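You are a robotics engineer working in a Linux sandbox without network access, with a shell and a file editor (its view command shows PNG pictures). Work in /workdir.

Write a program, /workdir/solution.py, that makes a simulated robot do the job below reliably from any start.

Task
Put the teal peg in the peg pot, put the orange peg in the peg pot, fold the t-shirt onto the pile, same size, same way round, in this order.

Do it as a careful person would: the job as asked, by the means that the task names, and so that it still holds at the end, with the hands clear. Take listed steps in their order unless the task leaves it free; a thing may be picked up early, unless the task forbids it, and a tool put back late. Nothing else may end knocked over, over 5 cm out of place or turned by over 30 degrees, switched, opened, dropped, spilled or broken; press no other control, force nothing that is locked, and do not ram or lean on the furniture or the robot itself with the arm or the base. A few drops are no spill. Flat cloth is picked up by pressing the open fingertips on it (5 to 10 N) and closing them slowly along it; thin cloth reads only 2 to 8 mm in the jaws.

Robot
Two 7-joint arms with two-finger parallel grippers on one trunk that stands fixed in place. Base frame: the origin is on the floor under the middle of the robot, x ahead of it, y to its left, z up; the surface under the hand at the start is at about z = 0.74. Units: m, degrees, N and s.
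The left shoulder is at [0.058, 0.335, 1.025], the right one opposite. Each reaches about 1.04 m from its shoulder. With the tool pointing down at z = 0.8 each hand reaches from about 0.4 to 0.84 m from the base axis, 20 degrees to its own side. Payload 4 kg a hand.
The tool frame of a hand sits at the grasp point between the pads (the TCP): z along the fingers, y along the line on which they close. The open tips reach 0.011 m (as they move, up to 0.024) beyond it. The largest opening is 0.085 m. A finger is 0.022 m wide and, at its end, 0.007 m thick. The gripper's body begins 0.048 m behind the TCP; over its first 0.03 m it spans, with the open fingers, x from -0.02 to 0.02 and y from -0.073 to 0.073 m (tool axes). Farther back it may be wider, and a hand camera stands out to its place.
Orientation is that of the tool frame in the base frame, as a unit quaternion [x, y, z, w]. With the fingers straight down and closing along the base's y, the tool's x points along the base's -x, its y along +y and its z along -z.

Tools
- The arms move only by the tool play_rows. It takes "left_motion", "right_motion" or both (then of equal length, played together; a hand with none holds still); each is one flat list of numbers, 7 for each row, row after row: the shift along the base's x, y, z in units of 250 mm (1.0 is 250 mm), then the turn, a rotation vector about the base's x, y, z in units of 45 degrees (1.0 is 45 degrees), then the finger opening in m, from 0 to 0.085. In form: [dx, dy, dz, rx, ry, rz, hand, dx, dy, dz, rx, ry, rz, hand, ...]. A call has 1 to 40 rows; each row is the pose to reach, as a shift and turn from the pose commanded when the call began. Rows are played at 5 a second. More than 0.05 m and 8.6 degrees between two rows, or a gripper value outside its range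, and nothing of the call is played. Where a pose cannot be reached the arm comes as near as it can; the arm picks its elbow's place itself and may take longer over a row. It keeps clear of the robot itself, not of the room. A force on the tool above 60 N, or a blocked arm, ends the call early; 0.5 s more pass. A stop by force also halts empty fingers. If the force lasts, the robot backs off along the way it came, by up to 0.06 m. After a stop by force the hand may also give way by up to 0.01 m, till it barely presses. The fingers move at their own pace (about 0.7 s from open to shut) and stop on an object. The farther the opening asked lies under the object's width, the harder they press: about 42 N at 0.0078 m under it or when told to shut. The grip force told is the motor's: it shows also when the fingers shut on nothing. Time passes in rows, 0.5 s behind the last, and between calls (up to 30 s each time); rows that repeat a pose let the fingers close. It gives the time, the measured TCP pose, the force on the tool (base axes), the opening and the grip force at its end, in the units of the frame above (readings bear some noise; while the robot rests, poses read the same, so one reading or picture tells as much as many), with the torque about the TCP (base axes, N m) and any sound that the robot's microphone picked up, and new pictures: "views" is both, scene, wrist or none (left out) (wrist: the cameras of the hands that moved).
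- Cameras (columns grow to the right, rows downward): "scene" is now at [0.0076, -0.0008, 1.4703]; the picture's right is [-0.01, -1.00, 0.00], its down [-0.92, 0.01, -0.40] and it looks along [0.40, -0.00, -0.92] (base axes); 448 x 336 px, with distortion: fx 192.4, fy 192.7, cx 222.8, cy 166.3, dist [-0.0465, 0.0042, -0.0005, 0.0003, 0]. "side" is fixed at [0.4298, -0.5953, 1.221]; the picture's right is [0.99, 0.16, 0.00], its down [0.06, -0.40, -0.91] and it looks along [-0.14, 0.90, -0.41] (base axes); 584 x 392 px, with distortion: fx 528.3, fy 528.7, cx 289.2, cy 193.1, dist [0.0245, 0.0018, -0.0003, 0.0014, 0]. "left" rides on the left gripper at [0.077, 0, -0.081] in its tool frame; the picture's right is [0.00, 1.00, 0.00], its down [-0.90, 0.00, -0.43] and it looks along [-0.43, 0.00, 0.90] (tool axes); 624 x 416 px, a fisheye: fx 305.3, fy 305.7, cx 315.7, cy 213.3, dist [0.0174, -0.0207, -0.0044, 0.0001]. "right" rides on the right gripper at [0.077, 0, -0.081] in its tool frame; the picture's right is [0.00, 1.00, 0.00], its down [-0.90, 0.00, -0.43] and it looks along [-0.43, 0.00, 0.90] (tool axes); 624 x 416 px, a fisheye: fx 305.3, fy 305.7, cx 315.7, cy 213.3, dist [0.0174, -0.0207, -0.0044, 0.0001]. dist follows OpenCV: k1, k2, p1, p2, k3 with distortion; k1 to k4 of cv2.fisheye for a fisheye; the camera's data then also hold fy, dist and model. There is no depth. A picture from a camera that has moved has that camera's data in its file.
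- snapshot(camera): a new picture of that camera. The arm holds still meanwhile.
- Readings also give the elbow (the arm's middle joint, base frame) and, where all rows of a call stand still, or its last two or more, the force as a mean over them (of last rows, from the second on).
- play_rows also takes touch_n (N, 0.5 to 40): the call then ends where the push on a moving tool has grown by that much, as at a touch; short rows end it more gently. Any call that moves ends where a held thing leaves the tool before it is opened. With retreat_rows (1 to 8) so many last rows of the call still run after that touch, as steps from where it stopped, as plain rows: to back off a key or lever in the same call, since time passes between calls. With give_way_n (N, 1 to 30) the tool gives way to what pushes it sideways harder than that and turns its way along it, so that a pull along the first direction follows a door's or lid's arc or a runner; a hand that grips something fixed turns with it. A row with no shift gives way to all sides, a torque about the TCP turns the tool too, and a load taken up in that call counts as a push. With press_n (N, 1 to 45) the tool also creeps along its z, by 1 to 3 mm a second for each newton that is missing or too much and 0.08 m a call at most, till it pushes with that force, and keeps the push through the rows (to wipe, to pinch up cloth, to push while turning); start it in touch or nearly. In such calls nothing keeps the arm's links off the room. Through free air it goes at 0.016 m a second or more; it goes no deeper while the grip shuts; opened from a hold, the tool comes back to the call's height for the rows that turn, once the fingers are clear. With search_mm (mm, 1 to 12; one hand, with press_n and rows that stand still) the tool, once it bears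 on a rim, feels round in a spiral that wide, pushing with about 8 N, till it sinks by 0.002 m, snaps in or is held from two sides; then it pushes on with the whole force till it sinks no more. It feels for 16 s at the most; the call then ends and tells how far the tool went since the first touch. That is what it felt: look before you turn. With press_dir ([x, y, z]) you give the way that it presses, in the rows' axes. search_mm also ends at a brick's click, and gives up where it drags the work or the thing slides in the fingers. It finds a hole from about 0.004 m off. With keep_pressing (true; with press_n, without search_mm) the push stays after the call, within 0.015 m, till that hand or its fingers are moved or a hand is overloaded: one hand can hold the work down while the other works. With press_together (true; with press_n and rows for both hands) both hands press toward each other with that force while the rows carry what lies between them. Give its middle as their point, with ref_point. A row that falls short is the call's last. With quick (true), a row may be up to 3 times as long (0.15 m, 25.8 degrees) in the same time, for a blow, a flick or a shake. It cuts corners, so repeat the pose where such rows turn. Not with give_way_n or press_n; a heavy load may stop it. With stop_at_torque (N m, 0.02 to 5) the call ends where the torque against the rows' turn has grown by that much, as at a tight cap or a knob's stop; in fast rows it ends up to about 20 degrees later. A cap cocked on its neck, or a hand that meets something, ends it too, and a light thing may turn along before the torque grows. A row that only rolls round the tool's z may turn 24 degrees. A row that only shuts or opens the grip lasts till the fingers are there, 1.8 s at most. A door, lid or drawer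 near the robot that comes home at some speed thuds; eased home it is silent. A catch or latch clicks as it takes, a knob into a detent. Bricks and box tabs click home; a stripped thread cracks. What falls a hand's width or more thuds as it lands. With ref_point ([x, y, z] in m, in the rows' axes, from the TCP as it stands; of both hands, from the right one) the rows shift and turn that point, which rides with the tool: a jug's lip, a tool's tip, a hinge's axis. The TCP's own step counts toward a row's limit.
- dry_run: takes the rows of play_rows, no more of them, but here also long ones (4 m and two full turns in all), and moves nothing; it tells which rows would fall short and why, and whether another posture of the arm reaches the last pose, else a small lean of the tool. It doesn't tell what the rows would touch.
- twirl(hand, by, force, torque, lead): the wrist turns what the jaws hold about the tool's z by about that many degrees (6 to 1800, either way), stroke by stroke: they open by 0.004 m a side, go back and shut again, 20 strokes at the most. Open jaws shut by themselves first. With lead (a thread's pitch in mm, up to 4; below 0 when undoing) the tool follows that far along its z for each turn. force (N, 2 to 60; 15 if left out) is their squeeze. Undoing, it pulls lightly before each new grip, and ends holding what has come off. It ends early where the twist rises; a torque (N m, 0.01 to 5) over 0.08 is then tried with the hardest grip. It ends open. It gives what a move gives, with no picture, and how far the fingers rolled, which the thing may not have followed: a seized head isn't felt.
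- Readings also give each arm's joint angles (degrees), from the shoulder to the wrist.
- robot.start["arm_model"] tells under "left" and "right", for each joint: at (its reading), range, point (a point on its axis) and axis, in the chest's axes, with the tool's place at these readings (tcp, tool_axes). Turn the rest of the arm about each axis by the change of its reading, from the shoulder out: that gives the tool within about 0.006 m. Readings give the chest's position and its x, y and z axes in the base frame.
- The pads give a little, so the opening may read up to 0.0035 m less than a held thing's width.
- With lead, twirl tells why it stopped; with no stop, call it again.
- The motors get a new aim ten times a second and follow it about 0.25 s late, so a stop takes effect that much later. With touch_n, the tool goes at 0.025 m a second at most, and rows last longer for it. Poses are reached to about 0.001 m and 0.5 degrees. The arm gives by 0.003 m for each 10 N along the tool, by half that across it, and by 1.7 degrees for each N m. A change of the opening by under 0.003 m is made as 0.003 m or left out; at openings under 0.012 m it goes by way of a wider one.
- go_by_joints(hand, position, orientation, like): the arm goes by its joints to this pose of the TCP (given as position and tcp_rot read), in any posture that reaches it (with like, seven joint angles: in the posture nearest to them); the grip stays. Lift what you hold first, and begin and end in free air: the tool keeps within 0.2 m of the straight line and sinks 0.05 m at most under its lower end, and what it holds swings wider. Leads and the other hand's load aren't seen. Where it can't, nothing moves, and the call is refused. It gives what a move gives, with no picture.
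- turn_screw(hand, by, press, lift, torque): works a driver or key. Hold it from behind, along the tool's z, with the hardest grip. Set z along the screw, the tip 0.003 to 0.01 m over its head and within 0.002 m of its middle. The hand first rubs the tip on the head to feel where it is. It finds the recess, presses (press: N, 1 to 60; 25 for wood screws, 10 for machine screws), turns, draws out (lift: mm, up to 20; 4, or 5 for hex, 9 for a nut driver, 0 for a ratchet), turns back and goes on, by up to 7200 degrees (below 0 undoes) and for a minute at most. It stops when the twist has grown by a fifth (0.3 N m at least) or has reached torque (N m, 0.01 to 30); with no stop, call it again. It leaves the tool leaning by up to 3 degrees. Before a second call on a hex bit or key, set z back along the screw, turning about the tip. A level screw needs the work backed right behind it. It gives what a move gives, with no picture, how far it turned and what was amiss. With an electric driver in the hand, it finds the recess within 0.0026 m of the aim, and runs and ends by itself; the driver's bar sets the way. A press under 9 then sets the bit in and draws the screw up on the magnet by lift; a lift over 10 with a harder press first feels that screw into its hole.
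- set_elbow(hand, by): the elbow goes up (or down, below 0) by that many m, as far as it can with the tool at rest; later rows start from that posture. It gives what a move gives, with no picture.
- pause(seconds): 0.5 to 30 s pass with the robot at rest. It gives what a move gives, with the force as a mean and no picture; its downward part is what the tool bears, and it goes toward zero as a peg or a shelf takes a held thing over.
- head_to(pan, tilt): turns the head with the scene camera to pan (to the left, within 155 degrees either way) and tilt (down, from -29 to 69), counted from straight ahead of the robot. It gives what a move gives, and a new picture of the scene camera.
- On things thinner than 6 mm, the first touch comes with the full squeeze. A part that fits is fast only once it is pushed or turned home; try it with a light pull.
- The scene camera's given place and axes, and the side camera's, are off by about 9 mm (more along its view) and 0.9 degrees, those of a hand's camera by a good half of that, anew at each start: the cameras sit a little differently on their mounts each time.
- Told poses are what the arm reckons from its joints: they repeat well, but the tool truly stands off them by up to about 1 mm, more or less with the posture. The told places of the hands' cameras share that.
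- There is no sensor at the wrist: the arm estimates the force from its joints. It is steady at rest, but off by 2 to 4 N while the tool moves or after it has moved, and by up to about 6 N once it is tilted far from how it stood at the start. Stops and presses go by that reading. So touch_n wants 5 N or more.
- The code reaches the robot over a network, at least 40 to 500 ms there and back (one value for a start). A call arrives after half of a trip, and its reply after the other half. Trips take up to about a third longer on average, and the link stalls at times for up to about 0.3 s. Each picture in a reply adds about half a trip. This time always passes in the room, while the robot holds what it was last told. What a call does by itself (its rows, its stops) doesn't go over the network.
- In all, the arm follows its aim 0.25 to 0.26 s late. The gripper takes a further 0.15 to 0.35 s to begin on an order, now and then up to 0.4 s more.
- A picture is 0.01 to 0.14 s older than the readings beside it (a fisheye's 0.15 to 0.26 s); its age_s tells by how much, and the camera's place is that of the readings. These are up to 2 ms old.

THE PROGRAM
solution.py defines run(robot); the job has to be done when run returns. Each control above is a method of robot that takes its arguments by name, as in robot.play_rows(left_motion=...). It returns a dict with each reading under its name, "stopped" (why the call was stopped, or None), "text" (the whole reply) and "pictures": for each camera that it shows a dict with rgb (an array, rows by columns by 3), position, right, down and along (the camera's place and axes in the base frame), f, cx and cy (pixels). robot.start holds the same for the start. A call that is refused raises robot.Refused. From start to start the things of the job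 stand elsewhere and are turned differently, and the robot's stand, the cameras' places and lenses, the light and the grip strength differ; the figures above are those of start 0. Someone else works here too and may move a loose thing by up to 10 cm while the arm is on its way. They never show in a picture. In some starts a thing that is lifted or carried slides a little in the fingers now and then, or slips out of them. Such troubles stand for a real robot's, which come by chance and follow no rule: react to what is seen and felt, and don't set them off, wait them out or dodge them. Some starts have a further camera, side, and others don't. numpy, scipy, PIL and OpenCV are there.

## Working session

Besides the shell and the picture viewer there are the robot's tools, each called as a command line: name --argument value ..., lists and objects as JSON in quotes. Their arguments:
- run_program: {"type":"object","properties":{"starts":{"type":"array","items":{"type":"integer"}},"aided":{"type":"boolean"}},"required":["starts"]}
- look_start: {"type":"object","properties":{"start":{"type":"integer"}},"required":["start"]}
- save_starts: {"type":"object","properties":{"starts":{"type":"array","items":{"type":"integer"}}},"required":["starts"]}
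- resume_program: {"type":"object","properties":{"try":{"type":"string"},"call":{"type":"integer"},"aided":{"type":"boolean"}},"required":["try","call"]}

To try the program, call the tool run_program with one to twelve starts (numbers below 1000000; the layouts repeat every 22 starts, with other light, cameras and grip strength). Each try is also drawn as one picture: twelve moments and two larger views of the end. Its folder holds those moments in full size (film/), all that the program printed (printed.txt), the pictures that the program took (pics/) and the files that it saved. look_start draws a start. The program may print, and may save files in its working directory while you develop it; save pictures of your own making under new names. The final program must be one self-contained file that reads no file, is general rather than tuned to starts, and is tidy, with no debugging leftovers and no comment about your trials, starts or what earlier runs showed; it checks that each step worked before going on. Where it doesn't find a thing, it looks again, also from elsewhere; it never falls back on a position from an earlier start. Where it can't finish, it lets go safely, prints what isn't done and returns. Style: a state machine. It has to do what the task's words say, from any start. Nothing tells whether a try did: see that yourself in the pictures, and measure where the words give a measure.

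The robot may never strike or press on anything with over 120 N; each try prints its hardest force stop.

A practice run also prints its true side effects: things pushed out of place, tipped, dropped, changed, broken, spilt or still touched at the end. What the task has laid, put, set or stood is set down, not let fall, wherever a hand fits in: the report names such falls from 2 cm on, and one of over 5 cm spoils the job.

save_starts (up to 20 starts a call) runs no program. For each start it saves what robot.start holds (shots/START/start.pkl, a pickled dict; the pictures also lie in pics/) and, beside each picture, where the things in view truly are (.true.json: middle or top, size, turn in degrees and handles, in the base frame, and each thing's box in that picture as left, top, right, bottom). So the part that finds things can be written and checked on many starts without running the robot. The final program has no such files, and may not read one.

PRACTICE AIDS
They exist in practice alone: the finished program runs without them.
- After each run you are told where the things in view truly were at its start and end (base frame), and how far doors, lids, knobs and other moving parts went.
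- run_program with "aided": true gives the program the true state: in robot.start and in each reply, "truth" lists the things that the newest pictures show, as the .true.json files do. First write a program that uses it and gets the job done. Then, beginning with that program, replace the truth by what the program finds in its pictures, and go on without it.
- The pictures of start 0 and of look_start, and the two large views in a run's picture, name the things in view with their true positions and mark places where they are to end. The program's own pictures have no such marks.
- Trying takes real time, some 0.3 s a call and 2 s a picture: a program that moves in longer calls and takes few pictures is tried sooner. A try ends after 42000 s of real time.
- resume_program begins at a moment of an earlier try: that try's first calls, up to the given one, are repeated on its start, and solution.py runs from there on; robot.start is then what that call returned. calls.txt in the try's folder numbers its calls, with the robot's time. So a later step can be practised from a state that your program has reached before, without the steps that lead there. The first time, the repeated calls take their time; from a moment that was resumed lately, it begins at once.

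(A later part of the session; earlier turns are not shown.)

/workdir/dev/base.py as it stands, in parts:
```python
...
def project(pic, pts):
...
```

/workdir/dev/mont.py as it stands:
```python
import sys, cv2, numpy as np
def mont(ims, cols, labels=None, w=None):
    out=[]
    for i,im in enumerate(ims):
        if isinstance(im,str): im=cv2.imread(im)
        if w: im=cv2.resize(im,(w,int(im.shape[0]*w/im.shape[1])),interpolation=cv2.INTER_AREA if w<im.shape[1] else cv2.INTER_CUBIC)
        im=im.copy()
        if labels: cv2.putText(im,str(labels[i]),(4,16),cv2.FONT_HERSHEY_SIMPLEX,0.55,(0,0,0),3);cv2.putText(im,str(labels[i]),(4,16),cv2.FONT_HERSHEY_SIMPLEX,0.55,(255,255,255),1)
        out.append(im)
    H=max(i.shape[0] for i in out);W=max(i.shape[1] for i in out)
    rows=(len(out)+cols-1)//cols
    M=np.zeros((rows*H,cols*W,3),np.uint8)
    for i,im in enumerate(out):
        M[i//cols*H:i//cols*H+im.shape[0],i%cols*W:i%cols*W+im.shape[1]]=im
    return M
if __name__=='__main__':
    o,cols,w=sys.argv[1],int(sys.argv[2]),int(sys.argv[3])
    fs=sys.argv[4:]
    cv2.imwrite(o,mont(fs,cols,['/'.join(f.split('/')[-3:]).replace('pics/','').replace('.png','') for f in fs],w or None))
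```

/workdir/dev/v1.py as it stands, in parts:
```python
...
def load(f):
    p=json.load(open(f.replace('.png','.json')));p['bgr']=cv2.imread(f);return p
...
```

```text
[+341] lay2 t 84.7 stop None | l [0.4888, 0.0448, 1.0415] F[-0.3, -0.5, -1.8] w0.0454 g0.0 | r [0.4757, -0.2885, 1.0278] F[1.7, -0.1, 1.7] w0.0448 g0.0
     ! left hand out of reach, approached as far as the arm can: row 3 (row 3: joint 1 at its end (1 is at the shoulder); short by 0.006 m and 0.0 degrees)
      own [[0.405, -0.124, 0.743], [0.445, -0.137, 0.741], [0.485, -0.204, 0.741], [0.449, -0.021, 0.741]] neck [0.506, -0.12, 0.746] open 0.2 top 0.858
[+348] pause t 87.4 stop None | l [0.489, 0.0448, 1.0414] F[-0.3, -0.6, -1.7] w0.0454 g0.0 | r [0.4756, -0.2885, 1.0276] F[1.6, -0.2, 1.7] w0.0448 g0.0
[+354] pause t 89.4 stop None | l [0.489, 0.0448, 1.0414] F[-0.4, -0.6, -1.7] w0.0454 g0.1 | r [0.4756, -0.2885, 1.0275] F[1.7, -0.1, 1.8] w0.0448 g0.0

start 30: the program ran to its end; ended at 80 s after 32 calls; force stops 0; side effects: none; picture: runs/006_start30/film.png
truly, at the start (base frame, m): teal peg middle [0.381, 0.177, 0.754], turned -6.0 degrees; peg pot top [0.544, 0.236, 0.75], turned -80.0 degrees; orange peg middle [0.443, 0.219, 0.754], turned -86.0 degrees; yellow t-shirt middle [0.416, -0.095, 0.775], its own corners (two of the hem, then the upper outer ends) [[0.372, -0.106, 0.743], [0.413, -0.108, 0.741], [0.471, -0.161, 0.741], [0.383, 0.004, 0.741]], the middle of its top edge [0.467, -0.074, 0.746], 21% lying open; peg pot middle [0.544, 0.236, 0.766], turned -80.0 degrees; peg mat middle [0.48, 0.225, 0.743], turned -80.0 degrees
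truly, at the end (base frame, m): teal peg middle [0.549, 0.217, 0.758], turned 10.0 degrees; peg pot top [0.544, 0.236, 0.75], turned -80.0 degrees; orange peg middle [0.541, 0.256, 0.758], turned 9.0 degrees; yellow t-shirt middle [0.5, -0.093, 0.749], its own corners (two of the hem, then the upper outer ends) [[0.352, 0.038, 0.742], [0.383, -0.23, 0.742], [0.487, -0.281, 0.759], [0.492, 0.116, 0.75]], the middle of its top edge [0.61, -0.094, 0.742], 56% lying open; peg mat middle [0.48, 0.225, 0.743], turned -80.0 degrees; peg pot middle [0.544, 0.236, 0.766], turned -80.0 degrees; folded blue t-shirt middle [0.552, -0.519, 0.78], turned -104.0 degrees; folded green t-shirt middle [0.561, -0.519, 0.759], turned -107.0 degrees; clothes board middle [0.558, -0.516, 0.744], turned -106.0 degrees
 0.741], [0.383, 0.004, 0.741]] neck [0.467, -0.074, 0.746] open 0.21 top 0.858
[+386] sleeve shut t 49.3 stop None | l [0.3732, -0.0111, 0.7662] F[-1.6, -1.2, 7.6] w0.004 g33.7 | r [0.4868, -0.1642, 0.7666] F[1.4, 0.8, 8.0] w0.0037 g33.4
[+528] hang t 52.0 stop None | l [0.3301, 0.1224, 1.1101] F[-0.4, -1.8, -1.2] w0.004 g34.0 | r [0.3296, -0.3013, 1.1103] F[0.2, 1.0, -0.6] w0.0037 g34.1
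      own [[0.324, 0.041, 0.778], [0.347, -0.239, 0.798], [0.33, -0.282, 1.095], [0.331, 0.12, 1.085]] neck [0.37, -0.089, 0.985] open 0.19 top 1.103
[+660] laid t 55.4 stop None | l [0.4802, 0.1218, 0.7727] F[1.0, -2.2, -0.3] w0.004 g33.9 | r [0.4789, -0.3011, 0.7722] F[-0.1, 0.1, -0.2] w0.0037 g33.4
[+733] lay1 t 58.9 stop None | l [0.5496, 0.1697, 0.9994] F[-0.1, -0.6, 0.8] w0.04 g0.1 | r [0.55, -0.3499, 0.9998] F[0.0, -0.5, 0.3] w0.0397 g0.0
      own [[0.352, 0.038, 0.742], [0.383, -0.23, 0.742], [0.482, -0.28, 0.757], [0.486, 0.119, 0.747]] neck [0.592, -0.094, 0.742] open 0.52 top 0.775
[+743] shoulder above t 61.3 stop None | l [0.5876, 0.0058, 0.9044] F[-0.9, 0.0, -1.3] w0.04 g0.1 | r [0.5846, -0.194, 0.9032] F[-0.1, -0.4, 0.6] w0.0397 g0.0
      own [[0.352, 0.038, 0.742], [0.383, -0.23, 0.742], [0.482, -0.28, 0.757], [0.486, 0.119, 0.747]] neck [0.592, -0.094, 0.742] open 0.52 top 0.775
[+801] shoulder shut t 63.9 stop None | l [0.5871, 0.006, 0.7661] F[-1.8, -0.8, 4.1] w0.0 g26.3 | r [0.5859, -0.1925, 0.7666] F[-1.6, 0.0, 7.7] w0.0 g27.0
[+860] hang2 t 68.1 stop None | l [0.7896, 0.0044, 1.2198] F[-2.3, 0.4, 0.7] w0.0 g25.9 | r [0.7903, -0.1851, 1.2201] F[-0.6, -1.7, 1.0] w0.0 g27.4
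      own [[0.352, 0.038, 0.742], [0.383, -0.23, 0.742], [0.487, -0.281, 0.759], [0.492, 0.116, 0.75]] neck [0.61, -0.094, 0.742] open 0.56 top 0.773
[+874] laid2 t 72.9 stop None | l [0.3299, 0.0046, 0.7699] F[0.9, -1.1, 1.3] w0.0 g26.3 | r [0.33, -0.1851, 0.7701] F[0.6, -0.7, 0.3] w0.0 g27.0
[+911] lay2 t 76.8 stop None | l [0.4501, 0.1792, 1.0495] F[-0.8, -1.3, 0.0] w0.045 g0.1 | r [0.4496, -0.3602, 1.0501] F[-1.4, 0.4, 1.3] w0.045 g0.2
      own [[0.352, 0.038, 0.742], [0.383, -0.23, 0.742], [0.487, -0.281, 0.759], [0.492, 0.116, 0.75]] neck [0.61, -0.094, 0.742] open 0.56 top 0.773
[+915] pause t 78.5 stop None | l [0.4502, 0.1793, 1.0496] F[-0.7, -1.2, 0.3] w0.045 g0.1 | r [0.4496, -0.3602, 1.0501] F[-1.4, 0.4, 1.2] w0.045 g0.0
[+920] pause t 80.0 stop None | l [0.4502, 0.1793, 1.0496] F[-0.6, -1.2, 0.3] w0.045 g0.1 | r [0.4496, -0.3602, 1.0501] F[-1.5, 0.3, 1.2] w0.045 g0.1

start 13: the program ran to its end; ended at 93 s after 32 calls; force stops 0; side effects: none; picture: runs/006_start13/film.png
truly, at the start (base frame, m): teal peg middle [0.409, 0.132, 0.748], turned -31.0 degrees; peg pot top [0.687, 0.137, 0.75], turned -113.0 degrees; orange peg middle [0.559, 0.107, 0.754], turned 95.0 degrees; yellow t-shirt middle [0.539, -0.116, 0.775], its own corners (two of the hem, then the upper outer ends) [[0.496, -0.132, 0.743], [0.537, -0.129, 0.741], [0.6, -0.176, 0.741], [0.496, -0.021, 0.741]], the middle of its top edge [0.588, -0.09, 0.746], 21% lying open; peg mat middle [0.627, 0.162, 0.743], turned -113.0 degrees; peg pot middle [0.687, 0.137, 0.766], turned -113.0 degrees
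truly, at the end (base frame, m): teal peg middle [0.706, 0.129, 0.758], turned 64.0 degrees; peg pot top [0.687, 0.137, 0.75], turned -113.0 degrees; orange peg middle [0.672, 0.142, 0.758], turned -112.0 degrees; yellow t-shirt middle [0.493, -0.105, 0.747], its own corners (two of the hem, then the upper outer ends) [[0.726, 0.011, 0.742], [0.677, -0.239, 0.742], [0.449, -0.221, 0.755], [0.426, 0.021, 0.747]], the middle of its top edge [0.307, -0.075, 0.727], 81% lying open; folded blue t-shirt middle [0.558, -0.483, 0.78], turned -80.0 degrees; folded green t-shirt middle [0.569, -0.471, 0.759], turned -83.0 degrees; clothes board middle [0.562, -0.477, 0.744], turned -82.0 degrees; peg mat middle [0.627, 0.162, 0.743], turned -113.0 degrees; peg pot middle [0.687, 0.137, 0.766], turned -113.0 degrees
 0.746] open 0.21 top 0.858
[+416] sleeve shut t 58.7 stop None | l [0.4873, -0.0374, 0.7661] F[-0.4, -0.3, 5.4] w0.0044 g40.2 | r [0.6164, -0.1789, 0.7658] F[-0.6, -0.6, 5.6] w0.0036 g39.9
[+557] hang t 61.7 stop None | l [0.3494, 0.0822, 1.1105] F[-0.3, -1.1, -1.5] w0.0044 g39.8 | r [0.3501, -0.3422, 1.1102] F[0.9, -0.1, -0.1] w0.0036 g39.5
      own [[0.342, -0.003, 0.779], [0.367, -0.275, 0.797], [0.35, -0.321, 1.096], [0.35, 0.079, 1.087]] neck [0.377, -0.131, 0.981] open 0.18 top 1.105
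[+695] laid t 65.3 stop None | l [0.4996, 0.0822, 0.7727] F[0.1, -0.3, -1.0] w0.0044 g39.6 | r [0.4995, -0.3419, 0.7724] F[0.8, 1.0, 0.6] w0.0036 g40.0
[+776] lay1 t 68.0 stop None | l [0.5496, 0.1312, 1.0009] F[-2.3, -0.5, -0.7] w0.0405 g0.0 | r [0.5497, -0.3903, 1.0003] F[-0.1, 0.1, -0.1] w0.0405 g0.0
      own [[0.374, -0.012, 0.747], [0.393, -0.276, 0.742], [0.5, -0.321, 0.757], [0.512, 0.079, 0.752]] neck [0.613, -0.134, 0.742] open 0.53 top 0.774
[+784] shoulder above t 70.7 stop None | l [0.6009, -0.0337, 0.9024] F[-1.3, 1.4, -0.4] w0.0405 g0.0 | r [0.5946, -0.2336, 0.902] F[0.0, -0.1, 0.4] w0.0405 g0.0
      own [[0.374, -0.012, 0.747], [0.393, -0.276, 0.742], [0.5, -0.321, 0.757], [0.512, 0.079, 0.752]] neck [0.613, -0.134, 0.742] open 0.53 top 0.774
[+989] shoulder shut t 77.6 stop None | l [0.6008, -0.0368, 0.766] F[-1.6, -2.2, 3.9] w0.0021 g39.8 | r [0.5963, -0.2325, 0.7656] F[0.6, 0.9, 5.4] w0.004 g9.5
[+1139] hang2 t 82.0 stop None | l [0.8402, -0.0349, 1.2188] F[-0.5, 0.7, -0.2] w0.0021 g39.8 | r [0.8401, -0.2249, 1.2203] F[-1.2, -1.1, -0.8] w0.004 g9.3
      own [[0.784, -0.011, 0.801], [0.789, -0.256, 0.812], [0.892, -0.225, 1.069], [0.816, -0.01, 1.067]] neck [0.86, -0.134, 1.202] open 0.17 top 1.217
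[+1283] laid2 t 85.8 stop None | l [0.3802, -0.0355, 0.77] F[-0.5, -1.4, 1.6] w0.0021 g40.0 | r [0.3797, -0.2253, 0.7711] F[1.1, 0.0, 1.8] w0.004 g9.3
[+1356] lay2 t 89.8 stop None | l [0.4992, 0.1398, 1.0498] F[-1.1, -0.2, 0.5] w0.0452 g0.2 | r [0.4996, -0.4002, 1.0503] F[-0.6, 0.1, -0.8] w0.0452 g0.0
      own [[0.726, 0.011, 0.742], [0.677, -0.239, 0.742], [0.449, -0.221, 0.755], [0.426, 0.021, 0.747]] neck [0.307, -0.075, 0.727] open 0.81 top 0.776
[+1358] pause t 91.6 stop None | l [0.4992, 0.1398, 1.0497] F[-1.0, -0.1, 0.5] w0.0452 g0.2 | r [0.4996, -0.4002, 1.0504] F[-0.7, 0.0, -0.8] w0.0452 g0.0
[+1362] pause t 93.2 stop None | l [0.4992, 0.1397, 1.0497] F[-1.1, -0.3, 0.2] w0.0452 g0.0 | r [0.4996, -0.4002, 1.0504] F[-0.6, 0.1, -0.7] w0.0452 g0.0

start 9: the program ran to its end; ended at 111 s after 32 calls; force stops 0; side effects: none; picture: runs/006_start9/film.png
truly, at the start (base frame, m): teal peg middle [0.589, 0.119, 0.754], turned -25.0 degrees; peg pot top [0.718, 0.106, 0.75], turned -87.0 degrees; orange peg middle [0.456, 0.129, 0.748], turned -166.0 degrees; yellow t-shirt middle [0.685, -0.176, 0.775], its own corners (two of the hem, then the upper outer ends) [[0.64, -0.189, 0.743], [0.682, -0.189, 0.741], [0.742, -0.239, 0.741], [0.648, -0.078, 0.741]], the middle of its top edge [0.735, -0.153, 0.746], 21% lying open; peg mat middle [0.653, 0.102, 0.743], turned -87.0 degrees; peg pot middle [0.718, 0.106, 0.766], turned -87.0 degrees
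truly, at the end (base frame, m): teal peg middle [0.698, 0.104, 0.758], turned -90.0 degrees; peg pot top [0.718, 0.106, 0.75], turned -87.0 degrees; orange peg middle [0.733, 0.107, 0.758], turned 92.0 degrees; yellow t-shirt middle [0.557, -0.126, 0.748], its own corners (two of the hem, then the upper outer ends) [[0.767, 0.034, 0.742], [0.772, -0.268, 0.749], [0.531, -0.283, 0.749], [0.508, 0.017, 0.749]], the middle of its top edge [0.433, -0.141, 0.757], 75% lying open; folded blue t-shirt middle [0.651, -0.544, 0.78], turned -82.0 degrees; peg mat middle [0.653, 0.102, 0.743], turned -87.0 degrees; folded green t-shirt middle [0.663, -0.533, 0.759], turned -84.0 degrees; peg pot middle [0.718, 0.106, 0.766], turned -87.0 degrees; clothes board middle [0.656, -0.539, 0.744], turned -83.0 degrees
 neck [0.735, -0.153, 0.746] open 0.21 top 0.858
[+590] sleeve shut t 71.0 stop None | l [0.6378, -0.093, 0.7663] F[-0.5, -1.2, 4.3] w0.0041 g39.3 | r [0.7577, -0.243, 0.7666] F[1.5, 1.2, 3.0] w0.0041 g11.2
[+749] hang t 74.6 stop None | l [0.4004, 0.0726, 1.1098] F[0.9, -1.3, -0.4] w0.0041 g40.0 | r [0.3999, -0.3516, 1.1111] F[0.8, 2.5, -0.3] w0.0041 g10.4
      own [[0.378, -0.008, 0.776], [0.388, -0.293, 0.793], [0.4, -0.331, 1.092], [0.401, 0.07, 1.084]] neck [0.453, -0.138, 0.985] open 0.23 top 1.103
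[+926] laid t 79.3 stop None | l [0.5503, 0.0723, 0.7739] F[2.9, -1.4, 3.4] w0.0041 g39.9 | r [0.55, -0.3517, 0.7716] F[1.4, 0.0, 0.4] w0.0041 g10.3
[+997] lay1 t 82.3 stop None | l [0.5501, 0.1213, 1.0009] F[1.9, -0.2, 0.0] w0.04 g0.1 | r [0.5495, -0.4007, 0.9998] F[0.6, -0.4, 0.0] w0.04 g0.0
      own [[0.413, -0.002, 0.742], [0.433, -0.289, 0.745], [0.554, -0.332, 0.756], [0.565, 0.077, 0.751]] neck [0.662, -0.144, 0.742] open 0.55 top 0.777
[+1011] shoulder above t 86.5 stop None | l [0.6502, -0.0429, 0.9039] F[1.1, -1.0, 0.4] w0.04 g0.1 | r [0.6446, -0.2443, 0.904] F[1.0, 0.1, 0.1] w0.04 g0.0
      own [[0.413, -0.002, 0.742], [0.433, -0.289, 0.745], [0.554, -0.332, 0.756], [0.565, 0.077, 0.751]] neck [0.662, -0.144, 0.742] open 0.55 top 0.777
[+1230] shoulder shut t 94.0 stop None | l [0.6491, -0.0453, 0.766] F[0.7, -1.8, 2.2] w0.0035 g13.8 | r [0.6445, -0.2428, 0.766] F[1.9, 1.5, 3.9] w0.0035 g9.3
[+1384] hang2 t 98.2 stop None | l [0.8903, -0.044, 1.2205] F[2.2, 0.2, -0.1] w0.0035 g13.5 | r [0.8903, -0.2354, 1.2202] F[1.3, -1.0, -1.4] w0.0035 g9.2
      own [[0.941, -0.033, 0.803], [0.934, -0.276, 0.804], [0.908, -0.273, 1.068], [0.916, -0.003, 1.073]] neck [0.911, -0.139, 1.212] open 0.11 top 1.229
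[+1492] laid2 t 102.7 stop None | l [0.4295, -0.0447, 0.771] F[1.0, -1.9, -0.1] w0.0035 g14.3 | r [0.4297, -0.2352, 0.7706] F[2.4, 2.5, 1.0] w0.0035 g9.2
[+1572] lay2 t 106.1 stop None | l [0.5504, 0.1308, 1.0504] F[1.6, -1.2, -2.1] w0.0451 g0.1 | r [0.5497, -0.4103, 1.05] F[1.4, 0.7, 0.3] w0.0448 g0.1
      own [[0.767, 0.034, 0.742], [0.772, -0.268, 0.749], [0.531, -0.283, 0.749], [0.508, 0.017, 0.749]] neck [0.433, -0.141, 0.757] open 0.75 top 0.79
[+1579] pause t 108.6 stop None | l [0.5503, 0.1303, 1.0499] F[1.2, -1.3, -1.6] w0.0451 g0.1 | r [0.5495, -0.4106, 1.0506] F[0.9, 0.9, 0.3] w0.0448 g0.1
[+1583] pause t 110.5 stop None | l [0.5503, 0.1304, 1.0499] F[1.2, -1.2, -1.5] w0.0451 g0.1 | r [0.5495, -0.4106, 1.0506] F[1.0, 0.9, 0.2] w0.0448 g0.0
```

```bash
cd /workdir; grep -h "grip test\|back\|single" runs/006_start2/printed.txt; for s in 6 8 0 29 28; do echo == $s; grep -v own runs/006_start$s/printed.txt | grep -B1 -A0 '!\|stop s' | head -8 | cut -c1-330; done
cat > dev/vw.py <<'E'
import sys,json,pickle,glob;sys.path.insert(0,'/workdir/dev')
from base import project
import numpy as np,cv2
from mont import mont
def rd(run,tag):
    f=sorted(glob.glob(f'/workdir/runs/{run}/r*_{tag}.pkl'))
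    return pickle.load(open(f[-1],'rb')) if f else None
def om(p,x0,x1,y0,y1,res=0.001,z=0.745,grid=0.1):
    xs=np.arange(x1,x0,-res);ys=np.arange(y1,y0,-res)
    X,Y=np.meshgrid(xs,ys,indexing='ij')
    uv=project(p,np.stack([X,Y,np.full_like(X,z)],-1)).astype(np.float32)
    im=cv2.remap(np.ascontiguousarray(p['rgb'][...,::-1]),uv[...,0],uv[...,1],cv2.INTER_CUBIC)
    if grid:
      for x in np.arange(0,1.3,grid):
        for y in np.arange(-1,1,grid): cv2.drawMarker(im,(int((y1-y)/res),int((x1-x)/res)),(255,0,0),0,5)
    return im
E
python3 - <<'E'
import sys;sys.path.insert(0,'/workdir/dev')
from vw import *
for tag,o in(('lay1','m1'),('lay2','m2')):
    ims=[];L=[]
    for s in (2,7,19,24,28,30,13,9):
        r=rd(f'006_start{s}',tag);t=[t for t in r['truth'] if 'yellow' in t['name']][0];c=t['centre']
        im=om(r['pictures']['scene'],c[0]-.3,c[0]+.33,c[1]-.3,c[1]+.3,0.00125)
        for q in t['own_corners']+[t['neck']]: cv2.circle(im,(int((c[1]+.3-q[1])/.00125),int((c[0]+.33-q[0])/.00125)),3,(0,0,255),-1)
        ims.append(im);L.append(s)
    cv2.imwrite(f'/workdir/tmp/{o}.png',mont(ims,4,L))
E
```

```text
grip test 0 3.799999999999999 0.0251
   back 1.4000000000000021 0.0853
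grip test 0.0005 1.8999999999999986 0.0251
   back 1.3000000000000007 0.0853
grip test 0.001 1.8000000000000007 0.0248
   back 1.1999999999999993 0.0853
grip test 0.002 1.1999999999999993 0.0251
   back 1.1999999999999993 0.0853
grip test 0.005 1.2000000000000028 0.0248
   back 1.5 0.0853
single 0.04 1.2999999999999972 0.04
single 0.0 1.3999999999999986 0.0
single 0.0 0.7000000000000028 0.0
single 0.04 1.3999999999999986 0.04
single 0.085 1.6000000000000014 0.0853
== 6
[+231] peg grip t 61.9 stop None | l [0.2628, 0.2049, 0.7878] F[-0.6, 0.0, 0.0] w0.0452 g0.1 | r [0.35, -0.549, 1.0496] F[-1.4, -0.2, -1.2] w0.0852 g0.0
     ! left hand out of reach, approached as far as the arm can: row 4 (row 4: joint 1, 4 at its end (1 is at the shoulder); short by 0.02 m and 0.0 degrees)
--
[+288] sleeve above t 77.1 stop None | l [0.4506, 0.046, 0.904] F[-0.2, 0.0, -0.7] w0.0412 g0.0 | r [0.4643, -0.1508, 0.9029] F[-2.4, -0.3, -1.3] w0.0404 g0.0
     ! left hand out of reach, approached as far as the arm can: row 13 (row 13: joint 1, 7 at its end (1 is at the shoulder); short by 0.005 m and 2.0 degrees)
[+293] sleeve shut t 78.3 stop None | l [0.451, 0.0467, 0.8935] F[-0.8, 0.5, -1.1] w0.0412 g0.0 | r [0.4644, -0.1512, 0.8613] F[-0.5, -0.8, 0.0] w0.0404 g0.0
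     ! left hand out of reach, approached as far as the arm can: row 1 (row 1: joint 1, 7 at its end (1 is at the shoulder); short by 0.032 m and 1.0 degrees)
[+320] hang t 84.8 stop None | l [0.6195, 0.1128, 1.0775] F[0.0, -0.5, 0.5] w0.0 g19.4 | r [0.6292, -0.2174, 1.18] F[0.6, 0.5, -1.7] w0.0 g26.1
== 8
[+208] sleeve above t 50.5 stop None | l [0.4136, 0.0564, 0.9175] F[-1.7, -1.9, -1.3] w0.0376 g0.1 | r [0.4586, -0.2432, 0.9324] F[-1.0, 0.4, 0.1] w0.0488 g0.1
     ! left hand out of reach, approached as far as the arm can: row 12 (row 12: joint 1, 7 at its end (1 is at the shoulder); short by 0.016 m and 6.0 degrees)
[+212] sleeve shut t 52.1 stop None | l [0.4136, 0.0562, 0.9155] F[-2.0, -2.4, -0.4] w0.0403 g0.0 | r [0.4586, -0.2434, 0.9014] F[-1.3, -0.9, 1.3] w0.04 g0.0
     ! left hand out of reach, approached as far as the arm can: row 1 (row 1: joint 1, 7 at its end (1 is at the shoulder); short by 0.038 m and 7.0 degrees)
[+223] hang t 54.6 stop None | l [0.5757, 0.0742, 1.0474] F[1.0, -0.3, -0.3] w0.0 g24.1 | r [0.578, -0.3163, 1.1639] F[0.3, 0.3, 0.5] w0.0 g27.9
     ! left hand out of reach, approached as far as the arm can: row 7 (row 7: joint 1 at its end (1 is at the shoulder); short by 0.018 m and 1.0 degrees)
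--
[+264] shoulder above t 65.0 stop None | l [0.4639, 0.0728, 0.9434] F[0.3, -1.9, 1.0] w0.0347 g0.0 | r [0.3005, -0.241, 0.9926] F[-1.9, -0.8, 0.0] w0.0347 g0.0
== 0
[+206] sleeve above t 48.9 stop None | l [0.3526, 0.0734, 0.9085] F[1.4, -0.2, 0.5] w0.0384 g0.1 | r [0.3933, -0.1529, 0.9113] F[0.3, -0.9, 0.0] w0.0423 g0.0
     ! left hand out of reach, approached as far as the arm can: row 17 (row 17: joint 1, 7 at its end (1 is at the shoulder); short by 0.01 m and 4.0 degrees)
[+211] sleeve shut t 50.5 stop None | l [0.3525, 0.0735, 0.9051] F[1.6, 0.4, 1.2] w0.0411 g0.1 | r [0.3926, -0.153, 0.87] F[-1.3, -0.8, 0.8] w0.0393 g0.1
     ! left hand out of reach, approached as far as the arm can: row 1 (row 1: joint 1, 7 at its end (1 is at the shoulder); short by 0.041 m and 4.0 degrees)
--
[+263] shoulder above t 62.7 stop None | l [0.3926, 0.0787, 0.9151] F[-0.2, 0.5, 1.6] w0.0488 g0.0 | r [0.4009, -0.1611, 1.008] F[1.7, -2.7, 1.6] w0.0488 g0.0
     ! left hand out of reach, approached as far as the arm can: row 6 (row 6: joint 1, 7 at its end (1 is at the shoulder); short by 0.033 m and 3.0 degrees)
[+266] shoulder shut t 63.6 stop None | l [0.3916, 0.0787, 0.9099] F[0.2, -1.0, 1.9] w0.0488 g0.1 | r [0.4014, -0.1611, 0.9767] F[0.5, -3.7, 1.8] w0.0488 g0.0
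== 29
[+228] sleeve above t 57.7 stop None | l [0.4996, 0.0409, 0.9247] F[-0.3, -0.3, -1.2] w0.0346 g0.1 | r [0.45, -0.322, 0.9504] F[3.1, -1.1, -0.5] w0.0544 g0.1
     ! left hand out of reach, approached as far as the arm can: row 17 (row 17: joint 1 at its end (1 is at the shoulder); short by 0.012 m and 7.0 degrees)
[+236] sleeve shut t 59.8 stop None | l [0.4995, 0.0392, 0.9222] F[0.0, -1.2, -1.1] w0.0403 g0.0 | r [0.45, -0.3221, 0.9362] F[1.3, -0.5, 0.6] w0.0403 g0.0
     ! left hand out of reach, approached as far as the arm can: row 1 (row 1: joint 1 at its end (1 is at the shoulder); short by 0.017 m and 6.0 degrees)
[+252] hang t 63.4 stop None | l [0.3298, 0.0826, 1.1096] F[-0.2, 0.2, -0.5] w0.0 g30.1 | r [0.2962, -0.4384, 1.2803] F[-0.5, -0.4, 2.2] w0.0 g31.7
     ! right hand out of reach, approached as far as the arm can: row 11 (row 11: joint 6 at its end (1 is at the shoulder); short by 0.018 m and 0.0 degrees)
--
[+305] shoulder above t 76.2 stop None | l [0.5066, 0.0455, 0.9461] F[0.1, -0.4, -0.2] w0.0326 g0.1 | r [0.527, -0.2885, 0.9421] F[2.2, -0.2, 3.3] w0.0336 g0.0
== 28
[+711] hang t 65.3 stop None | l [0.3309, 0.1613, 1.1101] F[0.8, 1.2, 1.5] w0.0047 g21.8 | r [0.3304, -0.262, 1.1103] F[-0.3, 0.7, 0.1] w0.0047 g3.6
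[+880] laid t 69.7 stop stopped in row 14 (left hand): the arm was blocked (hand on something outside); the commanded pose is now the measured one | l [0.5036, 0.151, 0.8094] F[1.1, 0.0, 4.8] w0.0047 g21.9 | r [0.4799, -0.2618, 0.7722] F[-0.7, 0.6, 0.3] w0.0047 g3.5
--
[+1272] hang2 t 85.6 stop None | l [0.6808, 0.0463, 1.2078] F[1.1, -1.1, -0.4] w0.0023 g21.7 | r [0.6775, -0.1461, 1.2047] F[-1.9, 0.9, 1.0] w0.0031 g21.6
     ! right hand out of reach, approached as far as the arm can: row 11 (row 11: joint 1 at its end (1 is at the shoulder); short by 0.006 m and 0.0 degrees)
```

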